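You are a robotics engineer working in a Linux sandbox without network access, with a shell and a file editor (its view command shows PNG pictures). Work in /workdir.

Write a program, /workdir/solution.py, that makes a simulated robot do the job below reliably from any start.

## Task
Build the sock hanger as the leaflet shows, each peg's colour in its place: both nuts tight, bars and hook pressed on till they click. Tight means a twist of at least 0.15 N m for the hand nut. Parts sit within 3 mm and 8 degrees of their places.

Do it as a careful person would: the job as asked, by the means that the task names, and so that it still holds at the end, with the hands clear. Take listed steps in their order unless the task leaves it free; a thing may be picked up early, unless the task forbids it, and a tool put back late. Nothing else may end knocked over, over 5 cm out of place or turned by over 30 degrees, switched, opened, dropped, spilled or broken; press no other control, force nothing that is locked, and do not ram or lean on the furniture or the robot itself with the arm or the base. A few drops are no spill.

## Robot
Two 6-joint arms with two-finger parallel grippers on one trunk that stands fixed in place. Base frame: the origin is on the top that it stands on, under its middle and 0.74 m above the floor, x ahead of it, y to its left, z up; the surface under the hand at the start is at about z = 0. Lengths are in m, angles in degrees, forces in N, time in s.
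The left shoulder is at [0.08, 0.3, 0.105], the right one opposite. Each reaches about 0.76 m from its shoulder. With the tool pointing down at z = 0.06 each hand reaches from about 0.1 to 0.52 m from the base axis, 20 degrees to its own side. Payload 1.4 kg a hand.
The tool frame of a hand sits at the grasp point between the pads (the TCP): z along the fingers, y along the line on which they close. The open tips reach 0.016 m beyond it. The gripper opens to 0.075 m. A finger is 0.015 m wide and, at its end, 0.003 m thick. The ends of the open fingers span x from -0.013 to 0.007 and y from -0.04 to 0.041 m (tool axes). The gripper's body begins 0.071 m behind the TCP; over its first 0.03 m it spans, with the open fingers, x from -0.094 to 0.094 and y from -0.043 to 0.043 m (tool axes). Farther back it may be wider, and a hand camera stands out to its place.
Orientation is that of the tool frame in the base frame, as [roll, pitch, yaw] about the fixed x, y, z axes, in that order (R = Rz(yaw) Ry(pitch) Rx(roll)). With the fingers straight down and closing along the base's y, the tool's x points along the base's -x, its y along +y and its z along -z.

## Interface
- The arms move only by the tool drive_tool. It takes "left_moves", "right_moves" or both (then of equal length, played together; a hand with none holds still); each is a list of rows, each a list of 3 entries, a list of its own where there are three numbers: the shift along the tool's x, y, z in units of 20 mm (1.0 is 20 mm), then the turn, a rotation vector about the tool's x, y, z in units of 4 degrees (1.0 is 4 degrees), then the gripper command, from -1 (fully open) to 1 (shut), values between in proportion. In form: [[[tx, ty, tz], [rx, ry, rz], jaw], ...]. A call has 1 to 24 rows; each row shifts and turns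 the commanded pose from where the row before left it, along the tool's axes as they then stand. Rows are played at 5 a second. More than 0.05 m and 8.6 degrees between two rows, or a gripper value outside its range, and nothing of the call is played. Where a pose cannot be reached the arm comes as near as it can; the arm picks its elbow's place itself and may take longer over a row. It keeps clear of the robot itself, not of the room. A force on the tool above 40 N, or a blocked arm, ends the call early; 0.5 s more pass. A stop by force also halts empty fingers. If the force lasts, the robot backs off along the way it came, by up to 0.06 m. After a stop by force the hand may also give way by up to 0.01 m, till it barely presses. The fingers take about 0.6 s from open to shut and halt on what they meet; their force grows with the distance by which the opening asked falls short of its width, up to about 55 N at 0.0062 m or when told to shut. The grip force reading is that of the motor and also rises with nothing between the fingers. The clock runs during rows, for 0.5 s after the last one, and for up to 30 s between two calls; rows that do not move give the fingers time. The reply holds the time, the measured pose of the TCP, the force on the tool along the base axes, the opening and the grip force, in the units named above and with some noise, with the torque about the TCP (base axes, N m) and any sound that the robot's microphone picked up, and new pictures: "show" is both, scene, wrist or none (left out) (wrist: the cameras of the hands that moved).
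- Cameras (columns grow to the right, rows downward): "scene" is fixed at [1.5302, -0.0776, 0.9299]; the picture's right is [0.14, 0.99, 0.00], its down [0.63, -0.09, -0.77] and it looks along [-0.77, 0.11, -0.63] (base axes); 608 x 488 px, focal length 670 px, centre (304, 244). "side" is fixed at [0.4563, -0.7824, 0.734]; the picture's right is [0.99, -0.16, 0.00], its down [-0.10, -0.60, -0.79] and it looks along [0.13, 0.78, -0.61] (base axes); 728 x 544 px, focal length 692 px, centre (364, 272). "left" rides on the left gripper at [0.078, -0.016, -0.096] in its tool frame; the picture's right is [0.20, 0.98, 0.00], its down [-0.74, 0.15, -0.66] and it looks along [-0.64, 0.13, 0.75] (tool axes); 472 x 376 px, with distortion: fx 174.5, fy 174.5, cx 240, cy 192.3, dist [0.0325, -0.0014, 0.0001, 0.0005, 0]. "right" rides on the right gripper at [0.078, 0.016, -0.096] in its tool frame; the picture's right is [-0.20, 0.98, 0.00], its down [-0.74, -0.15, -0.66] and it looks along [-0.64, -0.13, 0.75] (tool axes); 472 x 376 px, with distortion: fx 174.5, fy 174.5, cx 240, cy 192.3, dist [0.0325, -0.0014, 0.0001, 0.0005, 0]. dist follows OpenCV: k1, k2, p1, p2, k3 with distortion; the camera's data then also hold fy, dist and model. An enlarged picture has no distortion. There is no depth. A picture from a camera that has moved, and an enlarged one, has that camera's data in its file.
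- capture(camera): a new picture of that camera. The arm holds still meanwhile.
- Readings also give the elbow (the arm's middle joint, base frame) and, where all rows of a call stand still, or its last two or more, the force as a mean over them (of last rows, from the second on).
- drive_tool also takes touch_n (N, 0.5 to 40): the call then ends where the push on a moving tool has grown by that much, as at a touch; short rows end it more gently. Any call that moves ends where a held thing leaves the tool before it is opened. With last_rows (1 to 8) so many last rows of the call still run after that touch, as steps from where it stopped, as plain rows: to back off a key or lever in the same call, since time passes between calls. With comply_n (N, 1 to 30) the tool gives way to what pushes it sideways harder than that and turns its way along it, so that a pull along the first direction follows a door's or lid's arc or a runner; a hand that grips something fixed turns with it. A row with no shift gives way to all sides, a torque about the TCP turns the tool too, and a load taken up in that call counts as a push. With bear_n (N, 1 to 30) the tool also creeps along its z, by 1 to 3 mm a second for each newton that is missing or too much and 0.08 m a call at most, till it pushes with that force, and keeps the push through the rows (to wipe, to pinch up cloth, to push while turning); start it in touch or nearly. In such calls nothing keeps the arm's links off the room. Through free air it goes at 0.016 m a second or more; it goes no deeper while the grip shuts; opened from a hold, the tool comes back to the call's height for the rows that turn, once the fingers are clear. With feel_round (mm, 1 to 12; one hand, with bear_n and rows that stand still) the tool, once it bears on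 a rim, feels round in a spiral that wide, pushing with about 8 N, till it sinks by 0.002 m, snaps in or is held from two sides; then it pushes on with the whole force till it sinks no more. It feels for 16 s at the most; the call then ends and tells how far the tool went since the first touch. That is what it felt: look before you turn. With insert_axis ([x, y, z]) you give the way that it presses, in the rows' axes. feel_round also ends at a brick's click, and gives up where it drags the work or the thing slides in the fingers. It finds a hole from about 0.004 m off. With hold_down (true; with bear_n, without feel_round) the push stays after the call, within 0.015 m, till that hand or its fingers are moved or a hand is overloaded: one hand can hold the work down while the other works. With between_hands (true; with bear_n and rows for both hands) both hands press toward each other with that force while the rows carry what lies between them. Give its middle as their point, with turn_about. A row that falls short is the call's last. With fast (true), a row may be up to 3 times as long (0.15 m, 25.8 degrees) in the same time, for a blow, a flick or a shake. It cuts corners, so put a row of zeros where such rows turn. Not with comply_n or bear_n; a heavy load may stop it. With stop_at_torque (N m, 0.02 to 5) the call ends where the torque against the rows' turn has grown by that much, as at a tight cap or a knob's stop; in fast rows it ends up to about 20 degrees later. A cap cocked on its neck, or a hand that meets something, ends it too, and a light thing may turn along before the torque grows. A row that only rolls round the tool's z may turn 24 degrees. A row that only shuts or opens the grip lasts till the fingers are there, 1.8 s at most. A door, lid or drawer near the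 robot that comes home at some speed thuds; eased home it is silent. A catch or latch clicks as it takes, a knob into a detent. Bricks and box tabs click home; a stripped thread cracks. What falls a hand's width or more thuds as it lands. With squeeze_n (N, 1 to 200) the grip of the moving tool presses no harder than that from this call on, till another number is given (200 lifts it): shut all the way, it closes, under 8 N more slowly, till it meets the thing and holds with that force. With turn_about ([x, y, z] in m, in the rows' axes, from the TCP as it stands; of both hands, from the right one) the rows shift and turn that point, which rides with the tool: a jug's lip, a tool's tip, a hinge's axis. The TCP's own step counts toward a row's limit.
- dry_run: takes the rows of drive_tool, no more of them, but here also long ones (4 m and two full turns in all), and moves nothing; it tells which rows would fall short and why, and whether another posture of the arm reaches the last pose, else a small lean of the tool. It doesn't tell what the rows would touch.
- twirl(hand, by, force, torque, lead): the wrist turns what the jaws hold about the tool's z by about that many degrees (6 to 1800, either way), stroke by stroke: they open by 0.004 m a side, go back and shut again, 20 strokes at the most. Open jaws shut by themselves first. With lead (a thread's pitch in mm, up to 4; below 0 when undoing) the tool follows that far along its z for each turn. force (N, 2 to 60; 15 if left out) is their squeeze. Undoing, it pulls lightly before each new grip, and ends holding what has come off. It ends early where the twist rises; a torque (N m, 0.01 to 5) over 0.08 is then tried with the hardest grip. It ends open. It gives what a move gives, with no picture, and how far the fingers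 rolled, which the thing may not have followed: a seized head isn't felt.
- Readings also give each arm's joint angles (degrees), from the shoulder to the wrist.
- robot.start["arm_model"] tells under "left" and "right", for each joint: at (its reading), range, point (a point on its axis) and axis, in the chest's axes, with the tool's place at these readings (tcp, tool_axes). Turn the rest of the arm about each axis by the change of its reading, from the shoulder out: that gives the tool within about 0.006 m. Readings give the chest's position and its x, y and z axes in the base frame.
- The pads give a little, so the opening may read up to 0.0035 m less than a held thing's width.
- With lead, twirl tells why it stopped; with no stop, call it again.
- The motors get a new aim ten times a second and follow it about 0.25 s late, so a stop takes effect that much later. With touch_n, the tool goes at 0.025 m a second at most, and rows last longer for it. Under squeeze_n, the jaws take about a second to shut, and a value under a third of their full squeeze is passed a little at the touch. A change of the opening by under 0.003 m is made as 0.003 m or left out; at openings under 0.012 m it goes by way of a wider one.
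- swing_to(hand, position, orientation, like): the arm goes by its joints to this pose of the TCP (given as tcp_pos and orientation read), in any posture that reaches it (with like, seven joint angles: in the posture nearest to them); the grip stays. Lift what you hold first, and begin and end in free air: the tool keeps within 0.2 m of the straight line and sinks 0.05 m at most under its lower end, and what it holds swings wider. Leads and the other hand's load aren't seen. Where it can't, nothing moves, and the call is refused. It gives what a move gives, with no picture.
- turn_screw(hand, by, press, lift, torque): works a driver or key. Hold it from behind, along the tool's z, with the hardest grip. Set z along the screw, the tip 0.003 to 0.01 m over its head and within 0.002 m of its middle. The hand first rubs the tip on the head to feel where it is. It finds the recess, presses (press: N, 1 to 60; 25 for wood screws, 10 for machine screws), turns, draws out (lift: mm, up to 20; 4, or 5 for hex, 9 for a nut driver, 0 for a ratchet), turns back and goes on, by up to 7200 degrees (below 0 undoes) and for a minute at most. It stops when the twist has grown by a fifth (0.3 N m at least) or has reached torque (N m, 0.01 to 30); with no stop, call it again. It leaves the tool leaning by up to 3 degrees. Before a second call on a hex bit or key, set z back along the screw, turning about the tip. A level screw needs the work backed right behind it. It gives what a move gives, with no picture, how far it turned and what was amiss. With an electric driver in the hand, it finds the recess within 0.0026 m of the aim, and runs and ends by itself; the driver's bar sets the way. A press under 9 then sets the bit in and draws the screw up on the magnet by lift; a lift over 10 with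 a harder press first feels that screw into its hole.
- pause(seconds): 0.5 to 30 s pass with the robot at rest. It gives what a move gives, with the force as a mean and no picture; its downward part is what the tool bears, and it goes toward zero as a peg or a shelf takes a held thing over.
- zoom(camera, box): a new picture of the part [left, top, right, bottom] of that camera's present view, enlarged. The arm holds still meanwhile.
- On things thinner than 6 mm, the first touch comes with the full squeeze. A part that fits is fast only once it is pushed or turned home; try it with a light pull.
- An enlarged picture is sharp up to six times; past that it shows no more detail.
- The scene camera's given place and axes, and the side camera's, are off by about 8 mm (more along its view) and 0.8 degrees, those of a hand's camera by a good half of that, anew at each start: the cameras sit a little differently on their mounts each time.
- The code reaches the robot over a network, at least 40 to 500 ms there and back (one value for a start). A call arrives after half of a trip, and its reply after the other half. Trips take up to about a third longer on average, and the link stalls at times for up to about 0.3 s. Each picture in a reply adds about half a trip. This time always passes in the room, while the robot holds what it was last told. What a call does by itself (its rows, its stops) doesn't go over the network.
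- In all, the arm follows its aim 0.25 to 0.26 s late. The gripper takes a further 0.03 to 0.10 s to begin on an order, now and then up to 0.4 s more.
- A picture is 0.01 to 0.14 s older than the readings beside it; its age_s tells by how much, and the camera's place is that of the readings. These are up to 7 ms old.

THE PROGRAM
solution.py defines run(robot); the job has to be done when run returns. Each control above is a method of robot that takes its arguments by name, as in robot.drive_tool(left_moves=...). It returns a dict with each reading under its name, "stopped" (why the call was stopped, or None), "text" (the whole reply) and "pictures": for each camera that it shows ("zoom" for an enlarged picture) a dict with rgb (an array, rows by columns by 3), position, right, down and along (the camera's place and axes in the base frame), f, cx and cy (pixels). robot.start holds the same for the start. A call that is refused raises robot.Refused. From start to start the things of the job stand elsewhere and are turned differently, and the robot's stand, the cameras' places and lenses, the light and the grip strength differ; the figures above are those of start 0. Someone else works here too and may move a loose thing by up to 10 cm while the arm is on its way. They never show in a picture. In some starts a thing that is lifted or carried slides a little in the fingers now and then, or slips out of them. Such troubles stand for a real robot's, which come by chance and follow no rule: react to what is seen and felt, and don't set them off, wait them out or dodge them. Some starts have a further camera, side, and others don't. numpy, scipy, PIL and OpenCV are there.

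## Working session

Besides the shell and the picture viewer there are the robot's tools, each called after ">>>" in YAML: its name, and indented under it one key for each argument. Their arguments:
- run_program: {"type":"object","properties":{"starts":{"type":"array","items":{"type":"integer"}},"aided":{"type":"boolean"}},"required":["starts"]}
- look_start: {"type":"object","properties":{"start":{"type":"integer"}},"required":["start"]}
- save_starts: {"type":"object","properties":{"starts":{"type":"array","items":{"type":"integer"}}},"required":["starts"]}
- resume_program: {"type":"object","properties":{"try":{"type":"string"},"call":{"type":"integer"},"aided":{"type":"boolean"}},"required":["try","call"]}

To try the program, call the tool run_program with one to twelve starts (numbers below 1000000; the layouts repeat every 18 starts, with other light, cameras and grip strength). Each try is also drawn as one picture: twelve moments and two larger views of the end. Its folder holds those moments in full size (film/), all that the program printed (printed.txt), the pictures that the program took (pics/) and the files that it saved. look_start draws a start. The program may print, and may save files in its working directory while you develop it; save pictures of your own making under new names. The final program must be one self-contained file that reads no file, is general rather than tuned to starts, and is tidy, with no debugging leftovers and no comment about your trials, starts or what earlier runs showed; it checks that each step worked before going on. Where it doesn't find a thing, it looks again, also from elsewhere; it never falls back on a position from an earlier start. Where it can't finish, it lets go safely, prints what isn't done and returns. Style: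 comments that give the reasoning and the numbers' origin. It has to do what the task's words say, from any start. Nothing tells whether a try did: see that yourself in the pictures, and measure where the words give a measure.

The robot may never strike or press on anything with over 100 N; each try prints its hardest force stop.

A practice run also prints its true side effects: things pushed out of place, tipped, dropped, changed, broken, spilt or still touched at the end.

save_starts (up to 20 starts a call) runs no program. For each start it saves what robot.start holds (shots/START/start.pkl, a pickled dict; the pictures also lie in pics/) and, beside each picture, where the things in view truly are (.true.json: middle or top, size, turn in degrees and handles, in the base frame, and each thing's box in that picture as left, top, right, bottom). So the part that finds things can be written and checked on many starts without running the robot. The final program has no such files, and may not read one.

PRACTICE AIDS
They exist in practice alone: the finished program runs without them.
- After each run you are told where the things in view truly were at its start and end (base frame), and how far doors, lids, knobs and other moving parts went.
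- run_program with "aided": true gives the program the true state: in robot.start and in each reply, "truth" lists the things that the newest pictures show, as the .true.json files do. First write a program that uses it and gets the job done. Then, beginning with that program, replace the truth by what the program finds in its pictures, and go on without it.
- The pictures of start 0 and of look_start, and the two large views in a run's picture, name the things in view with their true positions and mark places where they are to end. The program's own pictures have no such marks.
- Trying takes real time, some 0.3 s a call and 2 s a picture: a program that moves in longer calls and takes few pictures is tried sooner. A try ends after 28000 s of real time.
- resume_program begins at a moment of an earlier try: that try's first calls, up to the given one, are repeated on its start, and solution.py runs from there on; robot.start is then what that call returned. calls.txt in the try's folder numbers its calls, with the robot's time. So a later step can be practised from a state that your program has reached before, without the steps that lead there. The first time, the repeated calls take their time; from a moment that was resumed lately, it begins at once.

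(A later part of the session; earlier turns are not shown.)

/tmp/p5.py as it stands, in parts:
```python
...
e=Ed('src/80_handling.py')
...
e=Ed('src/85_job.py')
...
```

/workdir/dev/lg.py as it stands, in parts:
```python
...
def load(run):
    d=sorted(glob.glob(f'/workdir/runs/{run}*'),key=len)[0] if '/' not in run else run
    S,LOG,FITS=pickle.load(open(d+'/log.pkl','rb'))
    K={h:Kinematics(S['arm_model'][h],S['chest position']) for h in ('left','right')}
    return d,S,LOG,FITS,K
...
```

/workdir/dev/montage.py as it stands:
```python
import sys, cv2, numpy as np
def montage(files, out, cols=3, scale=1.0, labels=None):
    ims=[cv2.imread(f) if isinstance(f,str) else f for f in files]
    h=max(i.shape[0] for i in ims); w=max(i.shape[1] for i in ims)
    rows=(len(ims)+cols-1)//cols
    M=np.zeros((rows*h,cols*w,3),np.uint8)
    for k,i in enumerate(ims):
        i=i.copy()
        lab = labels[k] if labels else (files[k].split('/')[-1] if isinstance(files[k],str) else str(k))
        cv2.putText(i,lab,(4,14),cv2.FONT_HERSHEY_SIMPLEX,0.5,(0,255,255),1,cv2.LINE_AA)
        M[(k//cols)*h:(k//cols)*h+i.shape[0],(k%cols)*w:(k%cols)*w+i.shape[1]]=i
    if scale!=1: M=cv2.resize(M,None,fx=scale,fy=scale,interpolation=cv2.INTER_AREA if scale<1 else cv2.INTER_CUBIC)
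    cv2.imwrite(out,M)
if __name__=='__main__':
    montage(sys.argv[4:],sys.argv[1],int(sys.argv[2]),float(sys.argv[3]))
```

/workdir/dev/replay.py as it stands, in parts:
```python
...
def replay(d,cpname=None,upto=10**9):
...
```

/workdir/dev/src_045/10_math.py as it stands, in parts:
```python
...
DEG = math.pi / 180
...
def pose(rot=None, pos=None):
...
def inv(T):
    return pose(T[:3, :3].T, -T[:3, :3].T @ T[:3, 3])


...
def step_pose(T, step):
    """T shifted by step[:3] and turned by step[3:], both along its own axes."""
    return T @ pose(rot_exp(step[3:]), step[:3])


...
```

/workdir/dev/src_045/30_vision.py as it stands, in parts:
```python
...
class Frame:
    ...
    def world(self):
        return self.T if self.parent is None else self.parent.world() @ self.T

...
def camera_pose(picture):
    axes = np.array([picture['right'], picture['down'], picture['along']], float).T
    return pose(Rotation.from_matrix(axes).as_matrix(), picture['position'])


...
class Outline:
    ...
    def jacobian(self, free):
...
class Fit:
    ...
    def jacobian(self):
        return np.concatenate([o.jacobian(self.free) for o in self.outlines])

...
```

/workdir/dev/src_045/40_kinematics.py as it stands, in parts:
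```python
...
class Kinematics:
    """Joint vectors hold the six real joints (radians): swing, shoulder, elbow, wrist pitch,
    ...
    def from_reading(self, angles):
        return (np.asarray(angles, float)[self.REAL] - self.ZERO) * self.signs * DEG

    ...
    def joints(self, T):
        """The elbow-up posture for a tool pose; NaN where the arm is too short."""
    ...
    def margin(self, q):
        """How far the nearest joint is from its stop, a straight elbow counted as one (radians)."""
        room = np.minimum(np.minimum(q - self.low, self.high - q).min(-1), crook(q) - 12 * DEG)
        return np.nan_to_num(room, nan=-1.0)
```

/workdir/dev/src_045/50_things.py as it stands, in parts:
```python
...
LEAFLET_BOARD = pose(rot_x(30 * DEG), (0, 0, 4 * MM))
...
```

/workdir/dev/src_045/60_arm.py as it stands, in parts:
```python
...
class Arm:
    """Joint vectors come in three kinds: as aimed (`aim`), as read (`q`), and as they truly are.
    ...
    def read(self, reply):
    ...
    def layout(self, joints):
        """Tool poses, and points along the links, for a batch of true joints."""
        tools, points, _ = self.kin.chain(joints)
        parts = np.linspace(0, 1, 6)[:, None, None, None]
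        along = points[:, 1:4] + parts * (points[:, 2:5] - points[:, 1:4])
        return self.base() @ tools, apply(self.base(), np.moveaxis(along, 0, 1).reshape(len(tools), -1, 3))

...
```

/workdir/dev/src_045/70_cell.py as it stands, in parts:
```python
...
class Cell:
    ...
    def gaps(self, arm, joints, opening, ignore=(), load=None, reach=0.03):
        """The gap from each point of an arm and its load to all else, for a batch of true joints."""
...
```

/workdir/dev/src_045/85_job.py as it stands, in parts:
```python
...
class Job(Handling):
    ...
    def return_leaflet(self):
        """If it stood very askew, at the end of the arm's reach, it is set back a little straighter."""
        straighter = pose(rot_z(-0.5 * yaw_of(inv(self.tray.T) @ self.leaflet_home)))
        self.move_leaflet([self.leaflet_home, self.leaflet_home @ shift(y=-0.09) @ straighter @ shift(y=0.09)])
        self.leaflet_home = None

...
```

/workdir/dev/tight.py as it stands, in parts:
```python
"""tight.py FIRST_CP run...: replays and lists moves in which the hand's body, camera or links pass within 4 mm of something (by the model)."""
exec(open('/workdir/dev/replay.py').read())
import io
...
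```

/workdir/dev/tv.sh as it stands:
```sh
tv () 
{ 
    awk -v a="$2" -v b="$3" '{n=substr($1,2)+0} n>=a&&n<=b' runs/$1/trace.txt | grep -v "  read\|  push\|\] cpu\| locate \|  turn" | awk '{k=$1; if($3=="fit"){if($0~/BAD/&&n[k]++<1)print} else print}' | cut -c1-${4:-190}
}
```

View /workdir/view/m69.png

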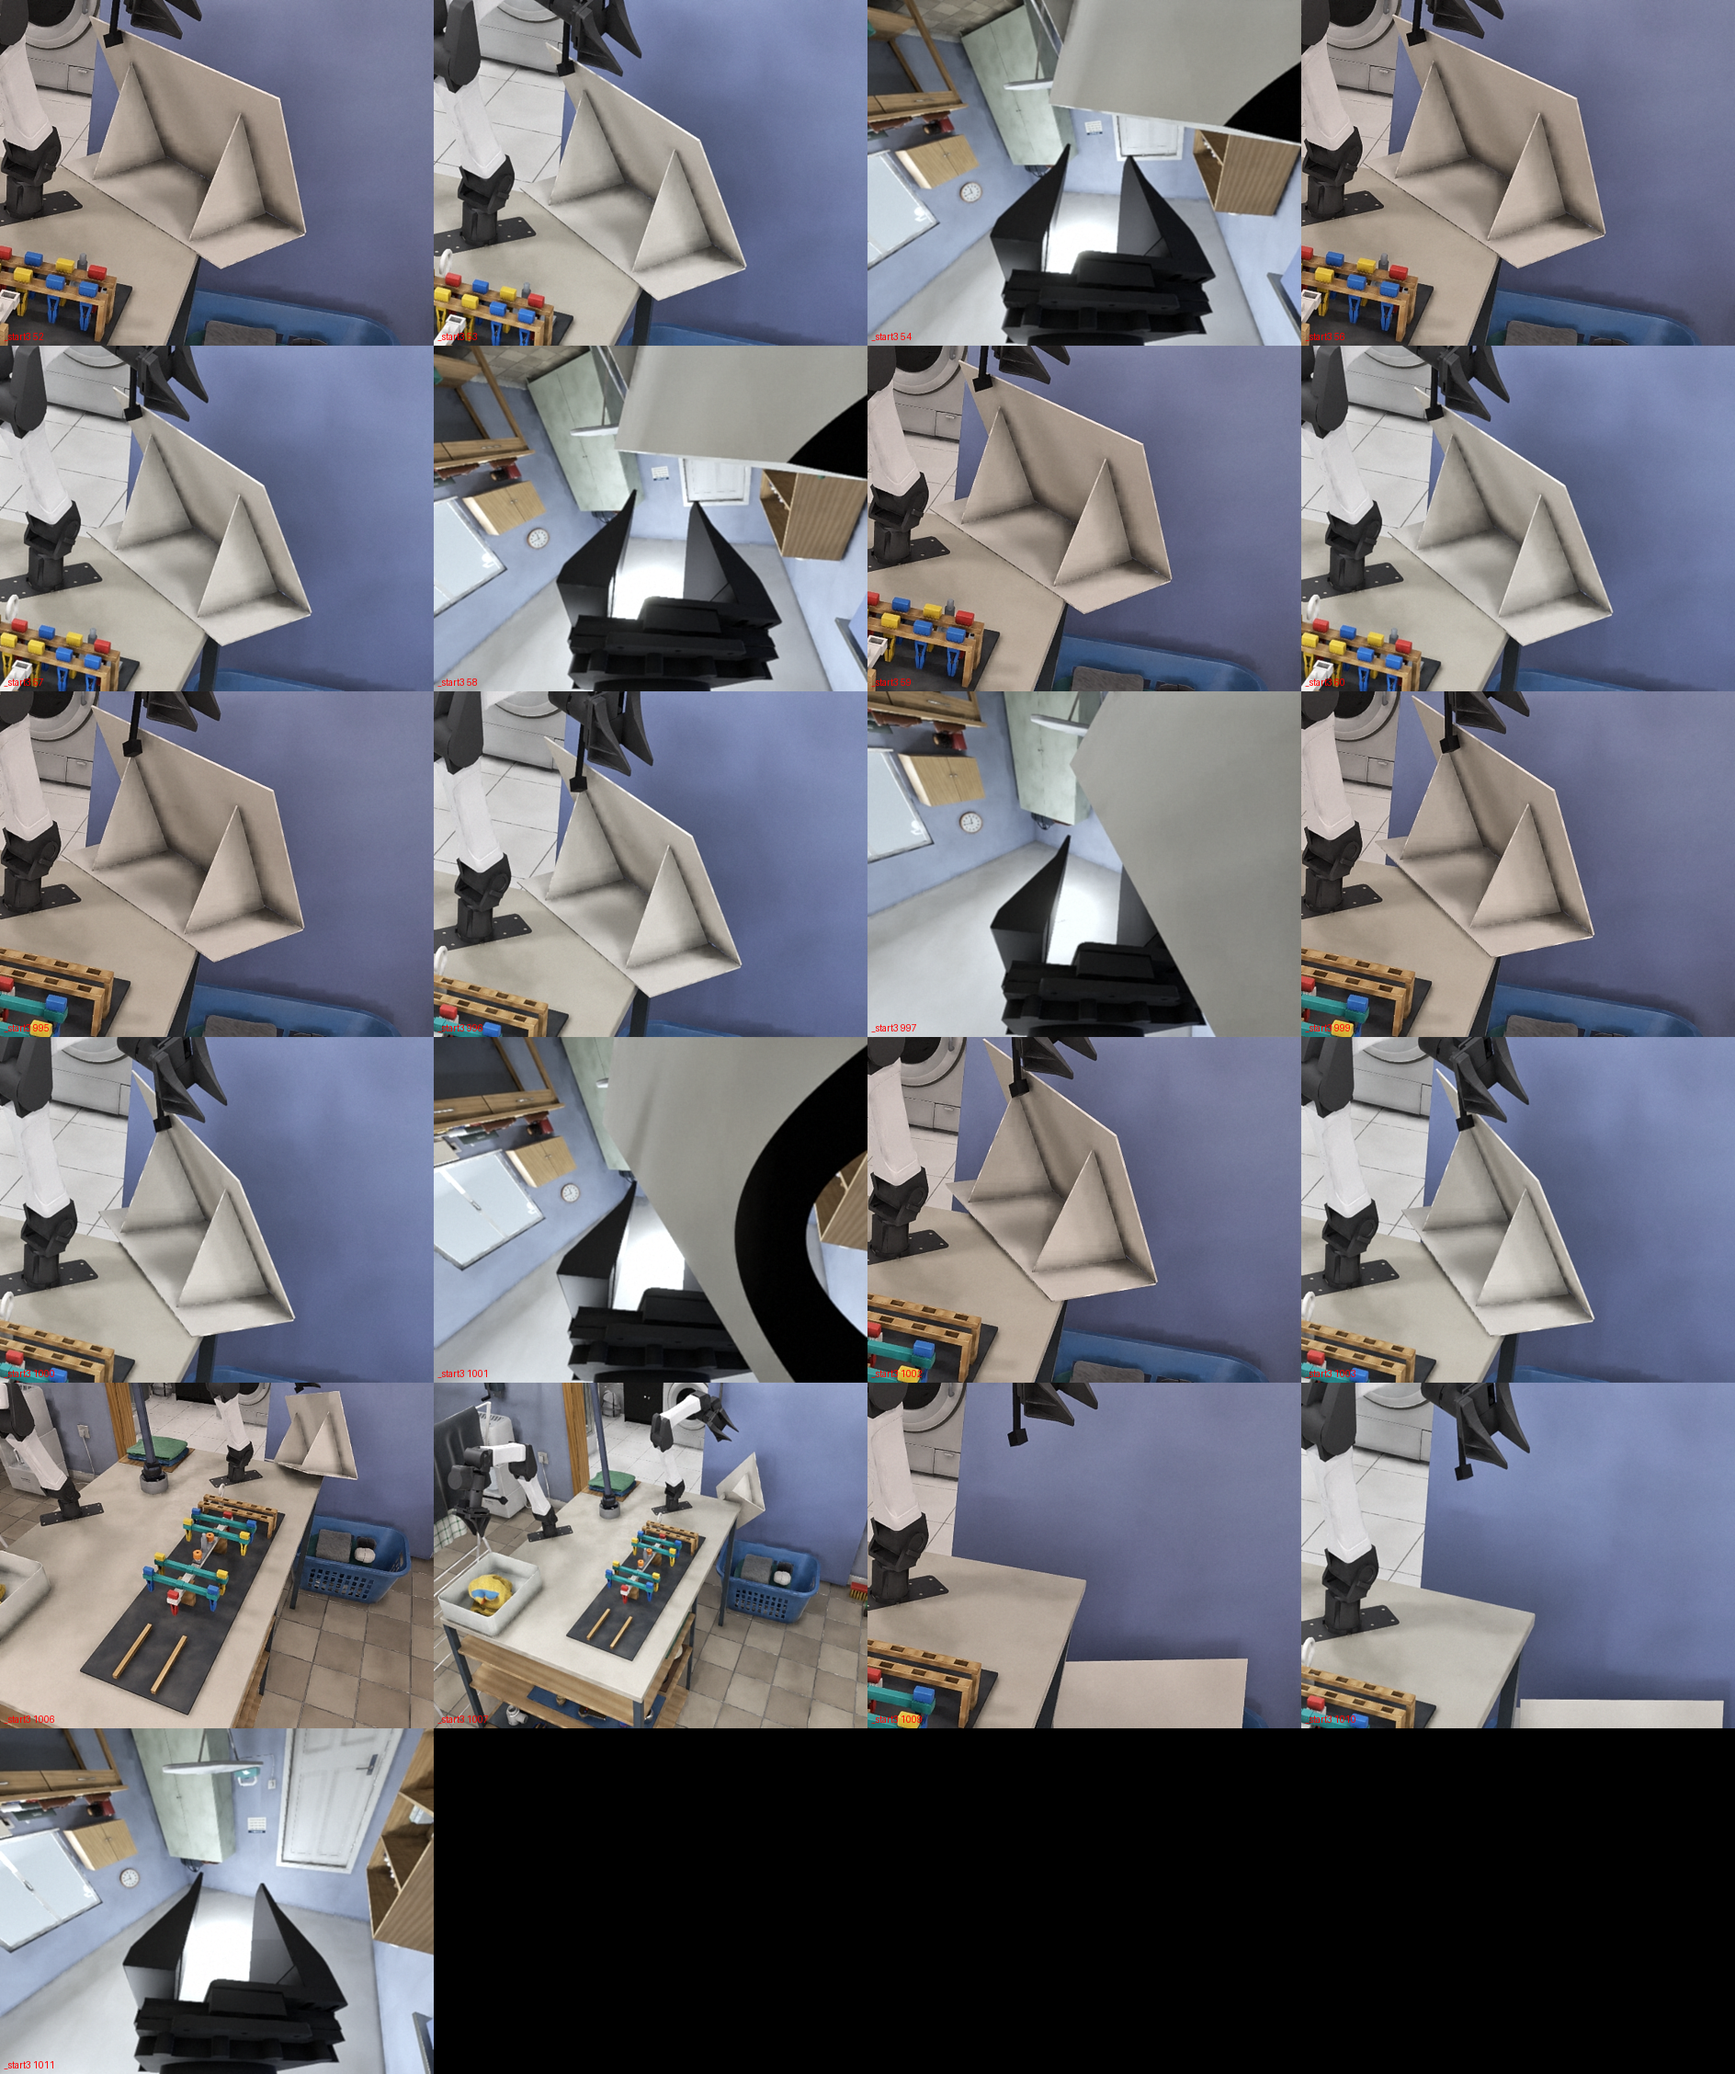

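```bash
cd /workdir && cat dev/replay.py | head -60; cat dev/reads.py; ls runs/045_start3 | head -30
```

```text
"""Replays a logged run offline: calls get the logged replies, whatever their arguments."""
import sys,os,glob,json,pickle
os.chdir('/workdir')
exec(compile(''.join(open(f).read() for f in sorted(glob.glob('src/*.py'))+['dev/hooks.py']),'/tmp/all.py','exec'))
open('/tmp/all.py','w').write(''.join(open(f).read() for f in sorted(glob.glob('src/*.py'))+['dev/hooks.py']))
sys.path.insert(0,'/workdir/dev')
from montage import montage
class End(BaseException): pass
def rgb(f): return cv2.imread(f)[:,:,::-1].copy()
class Replay:
    class Refused(Exception): pass
    def __init__(s,d,upto=10**9):
        s.d=d=d if '/' in d else 'runs/'+d; S,s.log,s.fits=pickle.load(open(d+'/log.pkl','rb')); s.i=0; s.upto=upto
        S['pictures']={os.path.basename(f)[4:-4]:dict(json.load(open(f[:-4]+'.json')),rgb=rgb(f)) for f in glob.glob(d+'/pics/000_*.png')}
        s.start=S
        fs=sorted(glob.glob(d+'/pics/*_zoom.png'),key=lambda f:int(os.path.basename(f).split('_')[0])); ns=[e[0] for e in s.log if e[1]=='zoom']
        s.files=dict(zip(ns,fs[len(fs)-len(ns):]))
    def seek(s,n): s.i=[e[0] for e in s.log].index(n+1)
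    def __getattr__(s,name):
        if name.startswith('__'): raise AttributeError(name)
        def g(**kw):
            if s.i>=len(s.log) or s.log[s.i][0]>s.upto: raise End('end of log')
            n,nm,k,r,note=s.log[s.i]
            if nm!=name or k.get('camera')!=kw.get('camera'): raise End(f'diverged at {n}: logged {nm} {k.get("camera")}, asked {name} {kw.get("camera")}')
            s.i+=1; r=dict(r)
            if nm=='zoom': r['pictures']={'zoom':dict(r['pictures']['zoom'],rgb=rgb(s.files[n]))}
            return r
        return g
def replay(d,cpname=None,upto=10**9):
    global CHECKPOINT
    LINES.clear(); LOG.clear(); FITS.clear()
    r=Replay(d,upto); rb=Spy(r)
    if cpname:
        CHECKPOINT=base64.b64encode(open(cpname if '/' in cpname else f'{r.d}/cp_{cpname}.pkl','rb').read()); c=restore(rb)
        if rb.n<r.log[-1][0]: r.seek(rb.n)
    else: c=Job(rb); rb.cell=c
    return c
def checkpoint(c,name): pass
def overlay(view,bodies,scene,scale=1,spacing=3):
    im=cv2.resize(view.rgb[:,:,::-1].copy(),None,fx=scale,fy=scale,interpolation=cv2.INTER_CUBIC)
    scene=[b for b in scene if view.shows(b)]
    for b in bodies:
        if not view.shows(b): continue
        o=Outline(view,b,scene,spacing/scale)
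        for (u,v),pl in zip(o.start,o.plain):
            im[min(int((v+.5)*scale),im.shape[0]-1),min(int((u+.5)*scale),im.shape[1]-1)]=(0,255,0) if pl else (255,0,255)
    return im
def put(a,q,w=None):
    q=a.joints(q) if np.ndim(q)==2 else q
    a.q=a.reading_for(q); a.q=a.reading_for(q); a.place()
    if w is not None:
        a.width=w
        for f,s in zip(a.fingers,(-1,1)): f.T=shift(y=s*w/2)
import sys
exec(open('/workdir/dev/lg.py').read())
run,lo,hi=sys.argv[1],int(sys.argv[2]),int(sys.argv[3])
d,S,LOG,FF,K=load(run)
for n,name,kw,r,note in LOG:
    if lo<=n<=hi and name!='zoom':
        h='right' if ('right_moves' in kw or kw.get('hand')=='right') else 'left'
        T=rd(r,h)
        print(n,name,h,len(kw.get(h+'_moves',[])),round(r['time'],1),(inv(KIT)@T)[:3,3].round(4)*1e3,r[h+'_wrist_force'],r[h+'_grip_width'],r['stopped'],r.get('heard'))
calls.txt
cp_bars.pkl
cp_blue.pkl
cp_loose.pkl
cp_nut1.pkl
cp_nut2.pkl
cp_over.pkl
cp_parked.pkl
cp_post.pkl
cp_read.pkl
cp_ready.pkl
cp_red.pkl
cp_staged.pkl
cp_yellow.pkl
film
film.png
log.pkl
pics
printed.txt
solution.py
trace.txt
```

```bash
cd /workdir && export OMP_NUM_THREADS=1 OPENBLAS_NUM_THREADS=1 && cat > /tmp/a.py <<'E'
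exec(open('/workdir/dev/replay.py').read())
np.set_printoptions(precision=1,suppress=True,linewidth=200)
c=replay('045_start3','over')
arm=c.arms[0]
log={e[0]:e for e in c.robot.rb.log} if hasattr(c.robot,'rb') else None
of=Arm.follow
def follow(s,path,*a,**k):
    print('start',path[0]/DEG,'end',path[-1]/DEG,len(path))
    g=c.gaps(s,path,0.045,reach=0.05)
    tools,_=s.layout(path)
    L=inv(c.leaflet.world())
    for q,gg,T in list(zip(path,g,tools))[-22::2]:
        print(q/DEG,round(gg.min()*1e3,1),gg.argmin(),(inv(LEAFLET_BOARD)@L@T)[:3,3]*1e3,'cam',(inv(LEAFLET_BOARD)@L@T@s.told_mount)[:3,3]*1e3)
    r=of(s,path,*a,**k)
    print('aim',s.aim/DEG,'q',s.q/DEG,r['text'][:300])
    return r
Arm.follow=follow
try: c.return_leaflet()
except End as e: print(e)
S,LG,FF=pickle.load(open('runs/045_start3/log.pkl','rb'))
for n,name,kw,r,note in LG:
    if 990<=n<=1008 and name!='zoom' and 'left_joint angles' in r: print(n,name,round(r['time'],2),arm.kin.from_reading(r['left_joint angles'])/DEG)
    if 994<=n<=1001 and name=='zoom' and kw['camera']=='left': print(n,'cam',arm.kin.joints(camera_pose(r['pictures']['zoom'])@inv(arm.told_mount))/DEG)
E
python3 /tmp/a.py 2>&1 | cut -c1-260 | head -70
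```

```text
Traceback (most recent call last):
  File "/tmp/a.py", line 5, in <module>
    log={e[0]:e for e in c.robot.rb.log} if hasattr(c.robot,'rb') else None
                         ^^^^^^^^^^^^^^
AttributeError: 'function' object has no attribute 'log'
```

```bash
cd /workdir && export OMP_NUM_THREADS=1 OPENBLAS_NUM_THREADS=1 && sed -i '/^log={/d' /tmp/a.py && python3 /tmp/a.py 2>&1 | cut -c1-260 | head -70
```

```text
start [ -6.6 -25.4  75.   75.6  -1.   -0.2] end [ 98.3 -26.  107.5  76.6  81.   73. ] 85
[ 72.1 -25.9  99.4  76.3  60.5  54.7] 44.5 677 [ 83.6 -56.1 368. ] cam [-38.2 -70.3 340.5]
[ 74.6 -25.9 100.2  76.4  62.5  56.4] 41.8 677 [ 80.6 -51.2 365.1] cam [-40.4 -68.4 335.7]
[ 77.1 -25.9 100.9  76.4  64.4  58.2] 39.3 677 [ 77.4 -46.3 362.3] cam [-42.6 -66.6 331. ]
[ 79.6 -25.9 101.7  76.4  66.4  59.9] 36.9 677 [ 74.  -41.2 359.6] cam [-44.9 -64.7 326.3]
[ 82.1 -25.9 102.5  76.4  68.3  61.7] 34.7 677 [ 70.4 -36.1 357.1] cam [-47.3 -62.8 321.8]
[ 84.6 -25.9 103.3  76.4  70.3  63.4] 32.7 677 [ 66.5 -30.9 354.7] cam [-49.8 -60.9 317.4]
[ 87.1 -25.9 104.   76.5  72.2  65.2] 30.8 677 [ 62.3 -25.7 352.4] cam [-52.3 -58.9 313.1]
[ 89.6 -26.  104.8  76.5  74.2  66.9] 29.1 677 [ 57.9 -20.4 350.3] cam [-55.  -56.9 308.9]
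[ 92.1 -26.  105.6  76.5  76.1  68.6] 27.6 677 [ 53.2 -15.  348.3] cam [-57.8 -54.9 304.8]
[ 94.6 -26.  106.4  76.5  78.1  70.4] 26.2 677 [ 48.1  -9.6 346.5] cam [-60.8 -52.7 300.9]
[ 97.1 -26.  107.1  76.6  80.   72.1] 25.0 677 [ 42.8  -4.2 344.8] cam [-63.8 -50.6 297.2]
aim [ 98.8 -26.7 108.5  79.7  82.4  72.8] q [ 98.8 -26.7 109.   78.6  82.3  73.9] time: 1349.8
left_tcp_pos: [0.1915, 0.492, 0.2987]
left_orientation: [156.7, 82.1, 167.8]
left_wrist_force: [2.4, -0.9, -2.8]
left_wrist_torque: [0.14, 0.03, -0.02]
left_grip_width: 0.0451
left_grasp_force: 0.1
left_joint angles: [-98.8, -26.8, 0.0, 109.1, 78.6, 7.7, -73.8]
left_elbow: [0.0749, 0.20
the leaflet is not where it was
start [ 98.6 -26.9 108.3  59.8  81.4  72.9] end [ 99.8 -30.4 104.1  71.2  81.5  83.2] 4
[ 98.6 -26.9 108.3  59.8  81.4  72.9] -0.8 298 [ 38.7  36.6 342.1] cam [-66.7   4.3 281.7]
[ 99.3 -29.4 105.6  67.1  81.5  79.5] -0.3 289 [ 36.3  28.2 363.3] cam [-70.    1.3 301.9]
aim [100.2 -30.8 104.1  74.2  82.2  83. ] q [100.1 -30.6 104.7  61.6  81.8  82.7] time: 1357.4
left_tcp_pos: [0.181, 0.5239, 0.3525]
left_orientation: [99.6, 52.3, 113.6]
left_wrist_force: [6.3, 2.0, -3.2]
left_wrist_torque: [0.87, 0.16, 0.04]
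left_grip_width: 0.0451
left_grasp_force: 0.1
left_joint angles: [-100.1, -30.6, 0.0, 104.7, 61.6, 8.2, -82.7]
left_elbow: [0.0799, 0.1869
start [ 99.9 -30.6 104.   59.3  81.2  83.1] end [ 98.3 -26.  107.5  76.6  81.   73. ] 27
[ 99.9 -37.6 104.   59.3  81.2  83.1] 24.2 295 [ 34.4  35.4 412.9] cam [-73.7  32.4 348.9]
[ 99.9 -40.5 104.   59.3  81.2  83.1] 37.0 295 [ 35.   27.1 425.9] cam [-73.2  27.3 362.1]
[ 99.8 -42.3 104.2  60.2  81.1  82.6] 43.1 295 [ 35.7  18.2 432.3] cam [-72.5  18.7 368.3]
[ 99.5 -41.3 105.   64.1  81.1  80.3] 31.4 295 [ 36.8   8.9 419.9] cam [-70.6   0.4 355.3]
[ 99.1 -40.3 105.8  67.9  81.1  78.1] 20.6 303 [ 38.   -1.2 409.1] cam [-68.8 -18.8 345.3]
[ 98.7 -39.3 106.5  71.8  81.   75.8] 28.6 300 [ 39.2 -11.9 400. ] cam [-67.1 -38.3 338.3]
[ 98.4 -38.3 107.3  75.6  81.   73.5] 43.8 285 [ 40.3 -23.  392.5] cam [-65.5 -57.8 334.3]
[ 98.3 -35.9 107.5  76.6  81.   73. ] 44.8 281 [ 40.5 -20.7 383. ] cam [-65.2 -59.6 327.2]
[ 98.3 -33.1 107.5  76.6  81.   73. ] 37.7 281 [ 40.3 -14.5 372.2] cam [-65.3 -56.2 318.3]
[ 98.3 -30.3 107.5  76.6  81.   73. ] 33.8 281 [ 40.2  -8.9 361.1] cam [-65.4 -53.1 309.2]
[ 98.3 -27.4 107.5  76.6  81.   73. ] 30.4 281 [ 40.1  -3.8 349.8] cam [-65.4 -50.6 300. ]
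aim [ 98.  -25.2 108.4  79.9  81.8  72.1] q [ 98.  -25.1 108.6  64.   82.5  71.5] time: 1364.0
left_tcp_pos: [0.1891, 0.5268, 0.3087]
left_orientation: [114.1, 74.3, 125.4]
left_wrist_force: [4.0, 3.4, -0.8]
left_wrist_torque: [0.99, 0.09, -0.02]
left_grip_width: 0.0451
left_grasp_force: 0.0
left_joint angles: [-98.0, -25.2, 0.0, 108.6, 63.8, 7.5, -71.4]
left_elbow: [0.0731, 0.20
the leaflet is not where it was
start [ 98.1 -25.1 107.9  61.5  81.7  71.8] end [ 99.3 -28.4 103.6  73.3  81.8  82.6] 4
[ 98.1 -25.1 107.9  61.5  81.7  71.8] -0.8 282 [ 40.9  34.2 336.9] cam [-64.   -1.8 277.9]
[ 98.9 -27.5 105.2  69.1  81.7  78.8] -1.1 299 [ 38.2  26.5 357.9] cam [-67.6  -4.4 297.3]
aim [ 99.7 -28.8 103.6  76.5  82.5  82.4] q [ 99.2 -29.3 104.3  61.9  81.8  80.2] time: 1374.2
left_tcp_pos: [0.184, 0.5251, 0.3484]
left_orientation: [100.8, 56.0, 113.7]
left_wrist_force: [6.6, 1.9, -3.0]
left_wrist_torque: [0.83, 0.19, 0.04]
left_grip_width: 0.0451
left_grasp_force: 0.0
left_joint angles: [-99.2, -29.3, 0.0, 104.3, 61.9, 8.2, -80.2]
left_elbow: [0.077, 0.1921,
start [ 99.  -29.3 103.6  59.6  81.1  80.6] end [ 98.3 -26.  107.5  76.6  81.   73. ] 26
[ 99.  -35.  103.6  59.6  81.1  80.6] 19.5 295 [ 37.   38.8 403. ] cam [-70.3  30.9 338. ]
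```

```bash
cd /workdir && export OMP_NUM_THREADS=1 OPENBLAS_NUM_THREADS=1 && python3 /tmp/a.py 2>&1 | tail -9 | cut -c1-200; cat > /tmp/b.py <<'E'
import sys,glob
exec(open('/workdir/dev/replay.py').read())
np.set_printoptions(precision=1,suppress=True,linewidth=200)
for d in sorted(glob.glob('runs/04[45]_start*')):
    S,LG,FF=pickle.load(open(d+'/log.pkl','rb'))
    kin={s:Kinematics(S['arm_model'][s],S['chest position']) for s in ('left','right')}
    out=[]
    for n,name,kw,r,note in LG:
        for s in kin:
            if s+'_joint angles' in r and (s+'_moves' in kw or kw.get('hand')==s):
                q=kin[s].from_reading(r[s+'_joint angles'])/DEG
                if abs(q[4])>72: out.append((n,s[0],q,np.linalg.norm(r[s+'_wrist_force'])))
    print(d[5:],len(out),' | '.join(f'{n}{s} p{q[3]:.0f} y{q[4]:.0f} r{q[5]:.0f} F{F:.0f}' for n,s,q,F in sorted(out,key=lambda e:-abs(e[2][4]))[:4]))
E
python3 /tmp/b.py | cut -c1-200
```

```text
  File "/tmp/a.py", line 17, in <module>
    try: c.return_leaflet()
         ~~~~~~~~~~~~~~~~^^
  File "/tmp/all.py", line 2573, in return_leaflet
    self.move_leaflet([self.leaflet_home, self.leaflet_home @ shift(y=-0.09) @ straighter @ shift(y=0.09)])
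    ~~~~~~~~~~~~~~~~~^^^^^^^^^^^^^^^^^^^^^^^^^^^^^^^^^^^^^^^^^^^^^^^^^^^^^^^^^^^^^^^^^^^^^^^^^^^^^^^^^^^^^^
  File "/tmp/all.py", line 2555, in move_leaflet
    raise Trouble('the leaflet could not be moved')
Trouble: the leaflet could not be moved
044_start0 1 50l p74 y72 r67 F7
044_start1 2 1084l p82 y77 r76 F2 | 66l p81 y77 r75 F1
044_start10 1 945l p76 y77 r71 F3
044_start13 2 990l p80 y75 r70 F3 | 54l p80 y75 r71 F1
044_start14 2 930l p72 y79 r73 F2 | 51l p67 y78 r67 F3
044_start15 2 968l p81 y78 r78 F2 | 55l p73 y77 r70 F3
044_start17 2 1014l p76 y77 r66 F1 | 54l p79 y75 r67 F2
044_start2 2 941l p75 y79 r74 F2 | 52l p70 y79 r67 F1
044_start3 3 999l p77 y79 r72 F3 | 1010l p66 y79 r73 F9 | 1011l p66 y78 r81 F7
044_start5 2 924l p71 y81 r65 F3 | 50l p72 y74 r61 F2
044_start8 2 937l p76 y81 r72 F3 | 51l p74 y77 r67 F3
044_start9 1 927l p72 y75 r64 F2
045_start0 1 1139l p72 y80 r65 F4
045_start1 2 1036l p84 y78 r78 F4 | 51l p66 y75 r62 F3
045_start11 1 1017l p78 y74 r67 F2
045_start12 2 981l p79 y80 r77 F2 | 51l p78 y79 r76 F2
045_start15 2 971l p78 y78 r74 F1 | 56l p70 y77 r68 F2
045_start16 4 994l p69 y82 r69 F2 | 56l p73 y81 r72 F2 | 978l p64 y80 r63 F3 | 991l p77 y75 r107 F4
045_start17 2 970l p72 y77 r64 F3 | 51l p76 y74 r66 F4
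045_start3 10 1008l p64 y82 r71 F5 | 1021l p64 y82 r71 F6 | 1025l p64 y82 r73 F5 | 1038l p64 y82 r72 F6
045_start4 1 1015l p82 y75 r75 F3
045_start6 2 1086l p67 y80 r58 F2 | 65l p73 y77 r68 F6
045_start7 2 1001l p79 y81 r77 F4 | 52l p87 y76 r84 F3
045_start8 4 1026l p71 y81 r68 F2 | 51l p81 y81 r78 F2 | 1011l p64 y80 r60 F2 | 1023l p75 y73 r102 F3
```

```bash
cd /workdir && export OMP_NUM_THREADS=1 OPENBLAS_NUM_THREADS=1 && cat > /tmp/b.py <<'E'
import sys,glob
exec(open('/workdir/dev/replay.py').read())
np.set_printoptions(precision=1,suppress=True,linewidth=200)
for d,lo,hi in (('runs/045_start3',48,62),('runs/045_start3',994,1012),('runs/044_start3',996,1014)):
    c=replay(d,'over'); arm=c.arms[0]
    print(d,'offs',arm.errors[arm.OFFSET]/DEG,'base',arm.errors[:3]*1e3)
    S,LG,FF=pickle.load(open(d+'/log.pkl','rb'))
    for n,name,kw,r,note in LG:
        if lo<=n<=hi:
            if 'left_joint angles' in r: print(n,name,round(r['time'],2),arm.kin.from_reading(r['left_joint angles'])/DEG,r['left_wrist_force'],r['left_wrist_torque'],[k for k in r if k not in S and k not in('text','stopped','pictures')])
            elif name=='zoom' and kw['camera']=='left': print(n,'cam',arm.kin.joints(camera_pose(r['pictures']['zoom'])@inv(arm.told_mount))/DEG)
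E
python3 /tmp/b.py | cut -c1-200; grep -n "^99[3-9]\|^100[0-5]" runs/045_start3/calls.txt | cut -c1-100
```

```text
runs/045_start3 offs [-0.1 -0.   0.1 -2.9 -0.2  0.5] base [-14.7  -2.9  -2.6]
48 drive_tool 86.8 [ 95.9 -41.  120.2  64.9  58.1  81.9] [-2.7, -1.8, 5.1] [-0.69, 0.17, 0.11] ["left joints allow a turn about the tool's z of"]
49 swing_to 87.7 [ 96.  -40.9 120.   64.9  58.2  80.9] [1.9, 0.7, 0.3] [-0.37, 0.27, -0.01] []
50 drive_tool 88.8 [ 95.9 -40.6 120.   65.   58.1  81.4] [-0.4, -0.6, -0.9] [0.0, -0.04, 0.01] ['left_mean force', 'right_mean force', "left joints allow a turn about the tool's z of"]
51 drive_tool 91.2 [104.9 -32.4 106.6  72.1  72.4  72.4] [8.5, 2.8, -4.3] [0.98, 0.26, 0.08] ["left joints allow a turn about the tool's z of"]
54 cam [105.  -32.4 106.5  72.   72.5  72.9]
55 pause 94.2 [104.8 -32.4 106.5  72.   72.4  73.1] [7.6, 2.8, -4.3] [1.04, 0.31, 0.11] ['left_mean force', 'right_mean force']
58 cam [105.  -32.4 106.4  72.2  72.5  73.3]
61 drive_tool 102.3 [-9.5  9.3 80.6 30.6 18.  20.2] [-2.4, 0.3, -0.3] [0.03, 0.07, -0.13] ["left joints allow a turn about the tool's z of"]
62 drive_tool 104.7 [-19.4  36.   77.9  25.8  12.9  14.6] [-6.4, 2.0, -0.9] [-0.04, 0.0, -0.04] ["left joints allow a turn about the tool's z of"]
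runs/045_start3 offs [-0.1 -0.   0.1 -2.9 -0.2  0.5] base [-14.7  -2.9  -2.6]
994 drive_tool 1349.8 [ 98.8 -26.8 109.1  78.6  82.3  73.8] [2.4, -0.9, -2.8] [0.14, 0.03, -0.02] ["left joints allow a turn about the tool's z of"]
997 cam [ 98.8 -26.7 108.8  75.9  82.2  72.7]
998 pause 1352.7 [ 98.6 -26.9 109.   62.2  82.1  71.5] [7.0, 2.3, -2.8] [1.2, 0.17, 0.04] ['left_mean force', 'right_mean force']
1001 cam [ 98.8 -26.8 108.8  62.6  82.2  72.5]
1004 drive_tool 1355.3 [ 98.6 -26.9 109.   62.2  82.1  72.3] [7.2, 2.1, -2.8] [1.2, 0.15, 0.08] ['left_mean force', 'right_mean force', "left joints allow a turn about the tool's z of"]
1005 drive_tool 1357.4 [100.1 -30.6 104.7  61.6  81.8  82.7] [6.3, 2.0, -3.2] [0.87, 0.16, 0.04] ["left joints allow a turn about the tool's z of"]
1008 drive_tool 1364.0 [ 98.  -25.2 108.6  63.8  82.5  71.4] [4.0, 3.4, -0.8] [0.99, 0.09, -0.02] ["left joints allow a turn about the tool's z of", 'heard']
1011 cam [ 98.2 -25.  108.3  64.6  82.6  72. ]
1012 pause 1366.8 [ 98.  -25.2 108.6  63.8  82.5  71.2] [3.5, 3.3, -0.3] [1.05, 0.11, -0.05] ['left_mean force', 'right_mean force']
runs/044_start3 offs [-0.1  0.2  1.5 -3.8 -0.2  0.3] base [-14.2  -1.5   0.4]
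999 drive_tool 1356.1 [103.2 -31.5 108.   77.3  78.9  72.2] [3.3, 0.9, 0.3] [0.36, 0.05, -0.01] ["left joints allow a turn about the tool's z of"]
1002 cam [103.3 -31.2 107.9  74.3  79.   72. ]
1003 pause 1359.0 [103.2 -31.2 108.   65.5  78.9  72.4] [8.2, 2.0, -2.1] [1.22, 0.23, 0.02] ['left_mean force', 'right_mean force']
1006 cam [103.4 -31.2 107.9  65.8  79.   72.9]
1009 cam [103.4 -31.2 107.9  65.6  79.   72.8]
1010 drive_tool 1363.7 [103.3 -31.2 108.1  65.5  78.9  72.6] [8.2, 2.9, -1.0] [1.22, 0.27, 0.07] ['left_mean force', 'right_mean force', "left joints allow a turn about the tool's z of"]
1011 drive_tool 1365.8 [104.5 -36.4 104.6  65.5  77.6  80.8] [6.2, 1.7, -3.7] [0.67, 0.19, 0.08] ["left joints allow a turn about the tool's z of"]
993:993 1345.7 s zoom
994:994 1349.8 s drive_tool
995:995 1349.9 s zoom
996:996 1350.1 s zoom
997:997 1350.3 s zoom
998:998 1352.7 s pause
999:999 1352.8 s zoom
1000:1000 1353.1 s zoom
1001:1001 1353.3 s zoom
1002:1002 1354.1 s zoom
1003:1003 1354.3 s zoom
1004:1004 1355.3 s drive_tool
1005:1005 1357.4 s drive_tool
```

```bash
cd /workdir && export OMP_NUM_THREADS=1 OPENBLAS_NUM_THREADS=1 && cat > /tmp/b.py <<'E'
import sys,glob
exec(open('/workdir/dev/replay.py').read())
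np.set_printoptions(precision=1,suppress=True,linewidth=200)
for d in sorted(glob.glob('runs/04[345]_start*')):
    S,LG,FF=pickle.load(open(d+'/log.pkl','rb'))
    s='left'; kin=Kinematics(S['arm_model'][s],S['chest position'])
    out=[]
    for i,(n,name,kw,r,note) in enumerate(LG):
        if s+'_joint angles' in r:
            q=kin.from_reading(r[s+'_joint angles'])
            if abs(q[4])>70*DEG and (name=='pause' or 'start3' in d or q[3]+q[4]>160*DEG):
                tau=np.r_[r[s+'_wrist_force'],r[s+'_wrist_torque']]@kin.jacobian(q)
                out.append(f'{n}{name[0]} p{q[3]/DEG:.0f} y{q[4]/DEG:.0f} r{q[5]/DEG:.0f} {tau}')
    if out: print(d[5:],' | '.join(out[:3]))
E
python3 /tmp/b.py | cut -c1-220
```

```text
043_start2 56d p88 y74 r104 [-0.1  0.4  0.7  0.3 -0.3 -0.1]
043_start3 986d p70 y70 r71 [ 0.3 -0.2 -0.2 -0.   0.  -0. ]
043_start5 1170d p85 y80 r94 [-0.1  0.   0.4  0.2 -0.2 -0.1] | 1174p p85 y80 r94 [ 0.1 -0.1 -0.4 -0.1  0.2  0. ]
043_start8 1094p p79 y78 r88 [ 0.2  0.  -0.2 -0.1 -0.   0. ]
044_start3 999d p77 y79 r72 [-0.5 -0.4 -0.4 -0.4  0.3  0.4] | 1003p p66 y79 r72 [-1.6 -0.9 -0.6 -1.1  0.4  1.2] | 1010d p66 y79 r73 [-1.4 -0.9 -1.  -1.3  0.4  1.2]
045_start0 1143p p65 y80 r65 [-0.8 -0.2  0.5 -0.2 -0.1  0.4]
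045_start1 1036d p84 y78 r78 [ 0.6 -0.1 -0.8 -0.3  0.1  0.1]
045_start3 51d p72 y72 r72 [-1.4 -0.2  0.3 -0.7  0.2  0.9] | 55p p72 y72 r73 [-1.2 -0.2  0.2 -0.8  0.1  1. ] | 994d p79 y82 r74 [-0.6  0.   0.7  0.1 -0.2  0.1]
045_start7 52d p87 y76 r84 [-0.3  0.   0.6  0.3 -0.2 -0.1]
045_start8 51d p81 y81 r78 [-0.2  0.   0.4  0.2 -0.2 -0. ]
```

```bash
cd /workdir && export OMP_NUM_THREADS=1 OPENBLAS_NUM_THREADS=1 && cat > dev/aims.py <<'E'
"""Rebuilds the joint aims of logged runs; saves (run, n, side, name, aim, q, width) rows."""
import sys,glob
exec(open('/workdir/dev/replay.py').read())
rows=[]
for d in sorted(glob.glob(sys.argv[1])):
    try: S,LG,FF=pickle.load(open(d+'/log.pkl','rb'))
    except Exception: continue
    kin={s:Kinematics(S['arm_model'][s],S['chest position']) for s in ('left','right')}
    aim={s:None for s in kin}
    for n,name,kw,r,note in LG:
        if not isinstance(r,dict) or 'left_joint angles' not in r: continue
        for s in kin:
            moved=False
            if name=='swing_to' and kw['hand']==s:
                aim[s]=pose(Rotation.from_euler('xyz',kw['orientation'],degrees=True).as_matrix(),kw['position']); moved=True
            elif s+'_moves' in kw and aim[s] is not None:
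                moved=True
                for t,w,j in kw[s+'_moves']: aim[s]=step_pose(aim[s],np.r_[np.array(t)*.02,np.array(w)*4*DEG])
            if moved and (r['stopped'] or any(k.startswith(s+' hand out of reach') for k in r)): aim[s]=None
            if aim[s] is not None and (moved or name=='pause'):
                rows.append((d[5:],n,s,name,kin[s].joints(aim[s])/DEG,kin[s].from_reading(r[s+'_joint angles'])/DEG,r[s+'_grip_width']))
pickle.dump(rows,open('/tmp/aims.pkl','wb')); print(len(rows))
E
python3 dev/aims.py 'runs/04[1345]_start*'; cat > /tmp/c.py <<'E'
import pickle,numpy as np
np.set_printoptions(precision=0,suppress=True,linewidth=200)
R=pickle.load(open('/tmp/aims.pkl','rb'))
A=np.array([r[4] for r in R]);Q=np.array([r[5] for r in R])
s=np.abs(A[:,3])+np.abs(A[:,4]); dev=(A-Q)
for lo in range(100,175,5):
    m=(s>=lo)&(s<lo+5)
    if m.any(): print(lo,m.sum(),'pitch dev>4:',(np.abs(dev[m,3])>4).sum(),'max',np.nanmax(np.abs(dev[m,3])).round(1))
for r,a,q,ss in zip(R,A,Q,s):
    if ss>146 and (r[3]=='pause' or abs(a[3]-q[3])>3.5): print(r[0],r[1],r[2][0],r[3][0],a,(a-q),r[6])
E
python3 /tmp/c.py | head -60
```

```text
29685
100 2105 pitch dev>4: 1 max 4.2
105 2532 pitch dev>4: 2 max 4.1
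110 978 pitch dev>4: 6 max 4.6
115 819 pitch dev>4: 2 max 5.1
120 509 pitch dev>4: 3 max 4.5
125 153 pitch dev>4: 1 max 4.3
130 77 pitch dev>4: 0 max 3.9
135 54 pitch dev>4: 0 max 3.5
140 32 pitch dev>4: 0 max 2.7
145 34 pitch dev>4: 1 max 5.4
150 48 pitch dev>4: 10 max 10.4
155 27 pitch dev>4: 18 max 14.9
160 25 pitch dev>4: 15 max 17.5
165 1 pitch dev>4: 0 max 3.4
041_start0 54 l p [101. -35. 112.  78.  71.  82.] [ 0.  0. -1.  3.  1.  1.] 0.045
041_start3 970 l d [104. -31. 112.  82.  75.  87.] [-0. -0.  1.  9. -1.  2.] 0.0451
041_start3 974 l p [104. -31. 112.  82.  75.  87.] [-0. -0.  1.  9. -1.  1.] 0.0451
041_start3 981 l d [104. -31. 112.  82.  75.  87.] [-0. -0.  1.  9. -1.  1.] 0.0451
041_start3 982 l d [106. -37. 108.  80.  74.  92.] [ 0. -1. -0.  9.  1. -1.] 0.0451
041_start3 985 l d [104. -31. 112.  82.  75.  87.] [ 0.  1.  0. 10. -1.  1.] 0.0451
041_start3 989 l p [104. -31. 112.  82.  75.  87.] [ 0.  1.  0. 10. -1.  1.] 0.0451
041_start3 996 l d [104. -31. 112.  82.  75.  87.] [ 0.  1.  0. 10. -1.  1.] 0.0451
041_start3 997 l d [105. -38. 108.  79.  75.  92.] [ 1. -0. -0. 10.  1.  1.] 0.0451
041_start3 1000 l d [104. -31. 112.  82.  75.  87.] [-0.  0.  1. 11. -1. -2.] 0.0451
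041_start3 1004 l p [104. -31. 112.  82.  75.  87.] [-0.  0.  0. 10. -1. -0.] 0.0451
041_start3 1011 l d [104. -31. 112.  82.  75.  87.] [-0.  0.  0. 10. -1. -0.] 0.0451
041_start3 1012 l d [106. -37. 108.  79.  75.  93.] [ 0.  1. -1. 10.  1.  2.] 0.0451
041_start3 1015 l d [104. -31. 112.  82.  74.  87.] [-0.  0.  0. 11. -1. -1.] 0.0451
041_start3 1019 l p [104. -31. 112.  82.  74.  87.] [-0.  0.  0.  9. -1. -0.] 0.0451
041_start3 1026 l d [104. -31. 112.  82.  74.  87.] [-0.  0.  0.  9. -1.  0.] 0.0451
041_start3 1027 l d [105. -37. 108.  80.  74.  93.] [-0. -1. -0. 10.  1.  0.] 0.0451
041_start6 986 l p [102. -34. 114.  79.  73.  82.] [-0.  1.  0.  2. -1.  0.] 0.0451
043_start0 55 l d [103. -33. 110.  83.  70.  87.] [ 0. -0. -1.  7.  1.  1.] 0.045
043_start0 59 l d [103. -33. 110.  83.  70.  87.] [ 0. -0. -1.  7.  0.  0.] 0.045
043_start0 60 l d [104. -39. 108.  82.  69.  91.] [ 0. -0. -1.  8.  1.  1.] 0.045
043_start5 1174 l p [108. -42. 110.  83.  81.  93.] [ 0. -0.  1. -1.  1. -1.] 0.0452
043_start8 1094 l p [105. -46. 110.  81.  79.  91.] [ 1.  1. -0.  2.  1.  3.] 0.045
044_start0 50 l d [ 98. -33. 108.  79.  73.  68.] [ 0.  0. -1.  6.  0.  1.] 0.045
044_start14 930 l d [101. -31. 109.  67.  80.  69.] [ 0. -2.  2. -5.  1. -4.] 0.045
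044_start3 50 l d [105. -28. 104.  88.  71.  82.] [ 0.  0. -1. 12.  1.  1.] 0.0454
044_start3 54 l p [105. -28. 104.  88.  71.  82.] [ 0.  0. -1. 12.  1.  0.] 0.0454
044_start3 65 l p [ 95. -27. 102.  84.  62.  66.] [ 0. -0. -1.  3. -0.  0.] 0.0454
044_start3 999 l d [103. -31. 108.  82.  79.  72.] [-0.  0.  0.  5.  0. -0.] 0.0451
044_start3 1003 l p [103. -31. 108.  82.  79.  72.] [-0.  0.  0. 17.  0. -1.] 0.0451
044_start3 1010 l d [103. -31. 108.  82.  79.  72.] [-0.  0.  0. 17.  0. -1.] 0.0451
044_start3 1011 l d [104. -37. 104.  74.  78.  80.] [-0. -0. -0.  9.  0. -1.] 0.0451
045_start0 1143 l p [ 99. -33. 112.  71.  81.  65.] [ 0. -0.  0.  6.  0. -0.] 0.045
045_start3 51 l d [105. -32. 106.  88.  73.  75.] [ 0.  1. -1. 16.  1.  2.] 0.0454
045_start3 55 l p [105. -32. 106.  88.  73.  75.] [ 0.  1. -1. 16.  1.  2.] 0.0454
045_start3 998 l p [ 99. -27. 109.  80.  82.  73.] [ 0.  0. -0. 18.  0.  1.] 0.0451
045_start3 1004 l d [ 99. -27. 109.  80.  82.  73.] [ 0.  0. -0. 18.  0.  1.] 0.0451
045_start3 1005 l d [100. -31. 104.  74.  82.  83.] [ 0. -0. -1. 13.  0.  0.] 0.0451
045_start3 1008 l d [ 98. -25. 108.  80.  82.  72.] [-0. -0. -0. 16. -1.  1.] 0.0451
045_start3 1012 l p [ 98. -25. 108.  80.  82.  72.] [-0. -0. -0. 16. -1.  1.] 0.0451
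045_start3 1018 l p [ 98. -25. 108.  80.  82.  72.] [-0. -0. -0. 16. -1.  1.] 0.0451
045_start3 1021 l d [ 98. -25. 108.  80.  82.  72.] [-0. -0. -0. 16. -1.  1.] 0.0451
045_start3 1022 l d [100. -29. 104.  76.  82.  82.] [ 1.  1. -1. 15.  1.  2.] 0.0451
045_start3 1025 l d [ 98. -26. 108.  80.  82.  72.] [-0.  0.  0. 16. -1. -1.] 0.0451
045_start3 1029 l p [ 98. -26. 108.  80.  82.  72.] [-0.  0.  0. 16. -1. -0.] 0.0451
045_start3 1035 l p [ 98. -26. 108.  80.  82.  72.] [-0.  0.  0. 16. -1. -0.] 0.0451
```

```bash
cd /workdir
cat dev/leaf3.py; . dev/tv.sh; grep -n "TROUBLE" runs/045_start{0,4,6,7,8,16}/trace.txt | cut -c1-150
```

```text
exec(open('/workdir/dev/replay.py').read())
import io
def probe(self, arm, doubt):
    leaflet = self.leaflet
    leaflet.cov = doubt
    region = cube(apply(leaflet.world(), leaflet.shape.middle), (0.23, 0.23, 0.16))
    cameras = self.fixed + [arm.camera] * (arm.load is None)
    fit = self.fit([(camera, region) for camera in cameras], [leaflet], self.things, 4 if arm.load is None else 2)
    if arm.load is not None:
        post=[f.T for f in fit.free]; out=' %s %.2f'%((pose_step(KIT,leaflet.world())*MMD).round(1),fit.support(leaflet)[0]); ref=leaflet.world()
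        fit.undo(); out+=' prior %s'%((pose_step(leaflet.world(),ref)*MMD).round())
        for views,free,cov in ((fit.views,fit.free[1:],slid(leaflet,8,6)+spread(7,1.5)),(fit.views[:1],fit.free[1:],slid(leaflet,8,6)+spread(7,1.5)),(fit.views,fit.free[1:],spread(20,8))):
            fit.undo(); leaflet.cov=cov
            f=Fit(views,self.things,self.scene(),free).solve(3)
            out+=' | %s %.2f'%((pose_step(ref,leaflet.world())*MMD).round(), f.support(leaflet)[0])
        for fr,T in zip(fit.free,post): fr.T=T
        sys.__stdout__.write(f'{RUN[4:]} {self.robot.n}{out}\n'.replace('. ',' ').replace('  ',' ').replace('  ',' ').replace('.]',']').replace('-0 ','0 '))
    return self.keep(fit, leaflet, 0.55)
Job.see_leaflet=probe
for RUN in sys.argv[1:]:
    for cp,step in (('read','park_leaflet'),('over','return_leaflet')):
        if not os.path.exists(f'runs/{RUN}/cp_{cp}.pkl'): continue
        c=replay(RUN,cp)
        try:
            with contextlib.redirect_stdout(io.StringIO()): getattr(c,step)()
        except BaseException as e: print(repr(e)[:80])
runs/045_start0/trace.txt:726:[1041 1293s] TROUBLE the yellow slipped from the fingers
runs/045_start4/trace.txt:532:[710 1094s] TROUBLE the blue is not where it was
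runs/045_start4/trace.txt:560:[730 1117s] TROUBLE the blue is not where it was
runs/045_start6/trace.txt:419:[180 266s] TROUBLE the bar is not where it was
runs/045_start6/trace.txt:984:[1114 1645s] TROUBLE the left arm would not move (it found no way there; nothing moved)
runs/045_start6/trace.txt:1000:[1132 1661s] TROUBLE the left arm would not move (it found no way there; nothing moved)
runs/045_start6/trace.txt:1016:[1150 1678s] TROUBLE the left arm would not move (it found no way there; nothing moved)
runs/045_start6/trace.txt:1032:[1168 1695s] TROUBLE the left arm would not move (it found no way there; nothing moved)
runs/045_start7/trace.txt:444:[572 734s] TROUBLE the nut is not where it was
runs/045_start8/trace.txt:621:[914 1383s] TROUBLE the jaws did not close on the yellow
runs/045_start8/trace.txt:769:[1020 1519s] TROUBLE no free way for the left arm
runs/045_start16/trace.txt:736:[988 1290s] TROUBLE no free way for the left arm
```

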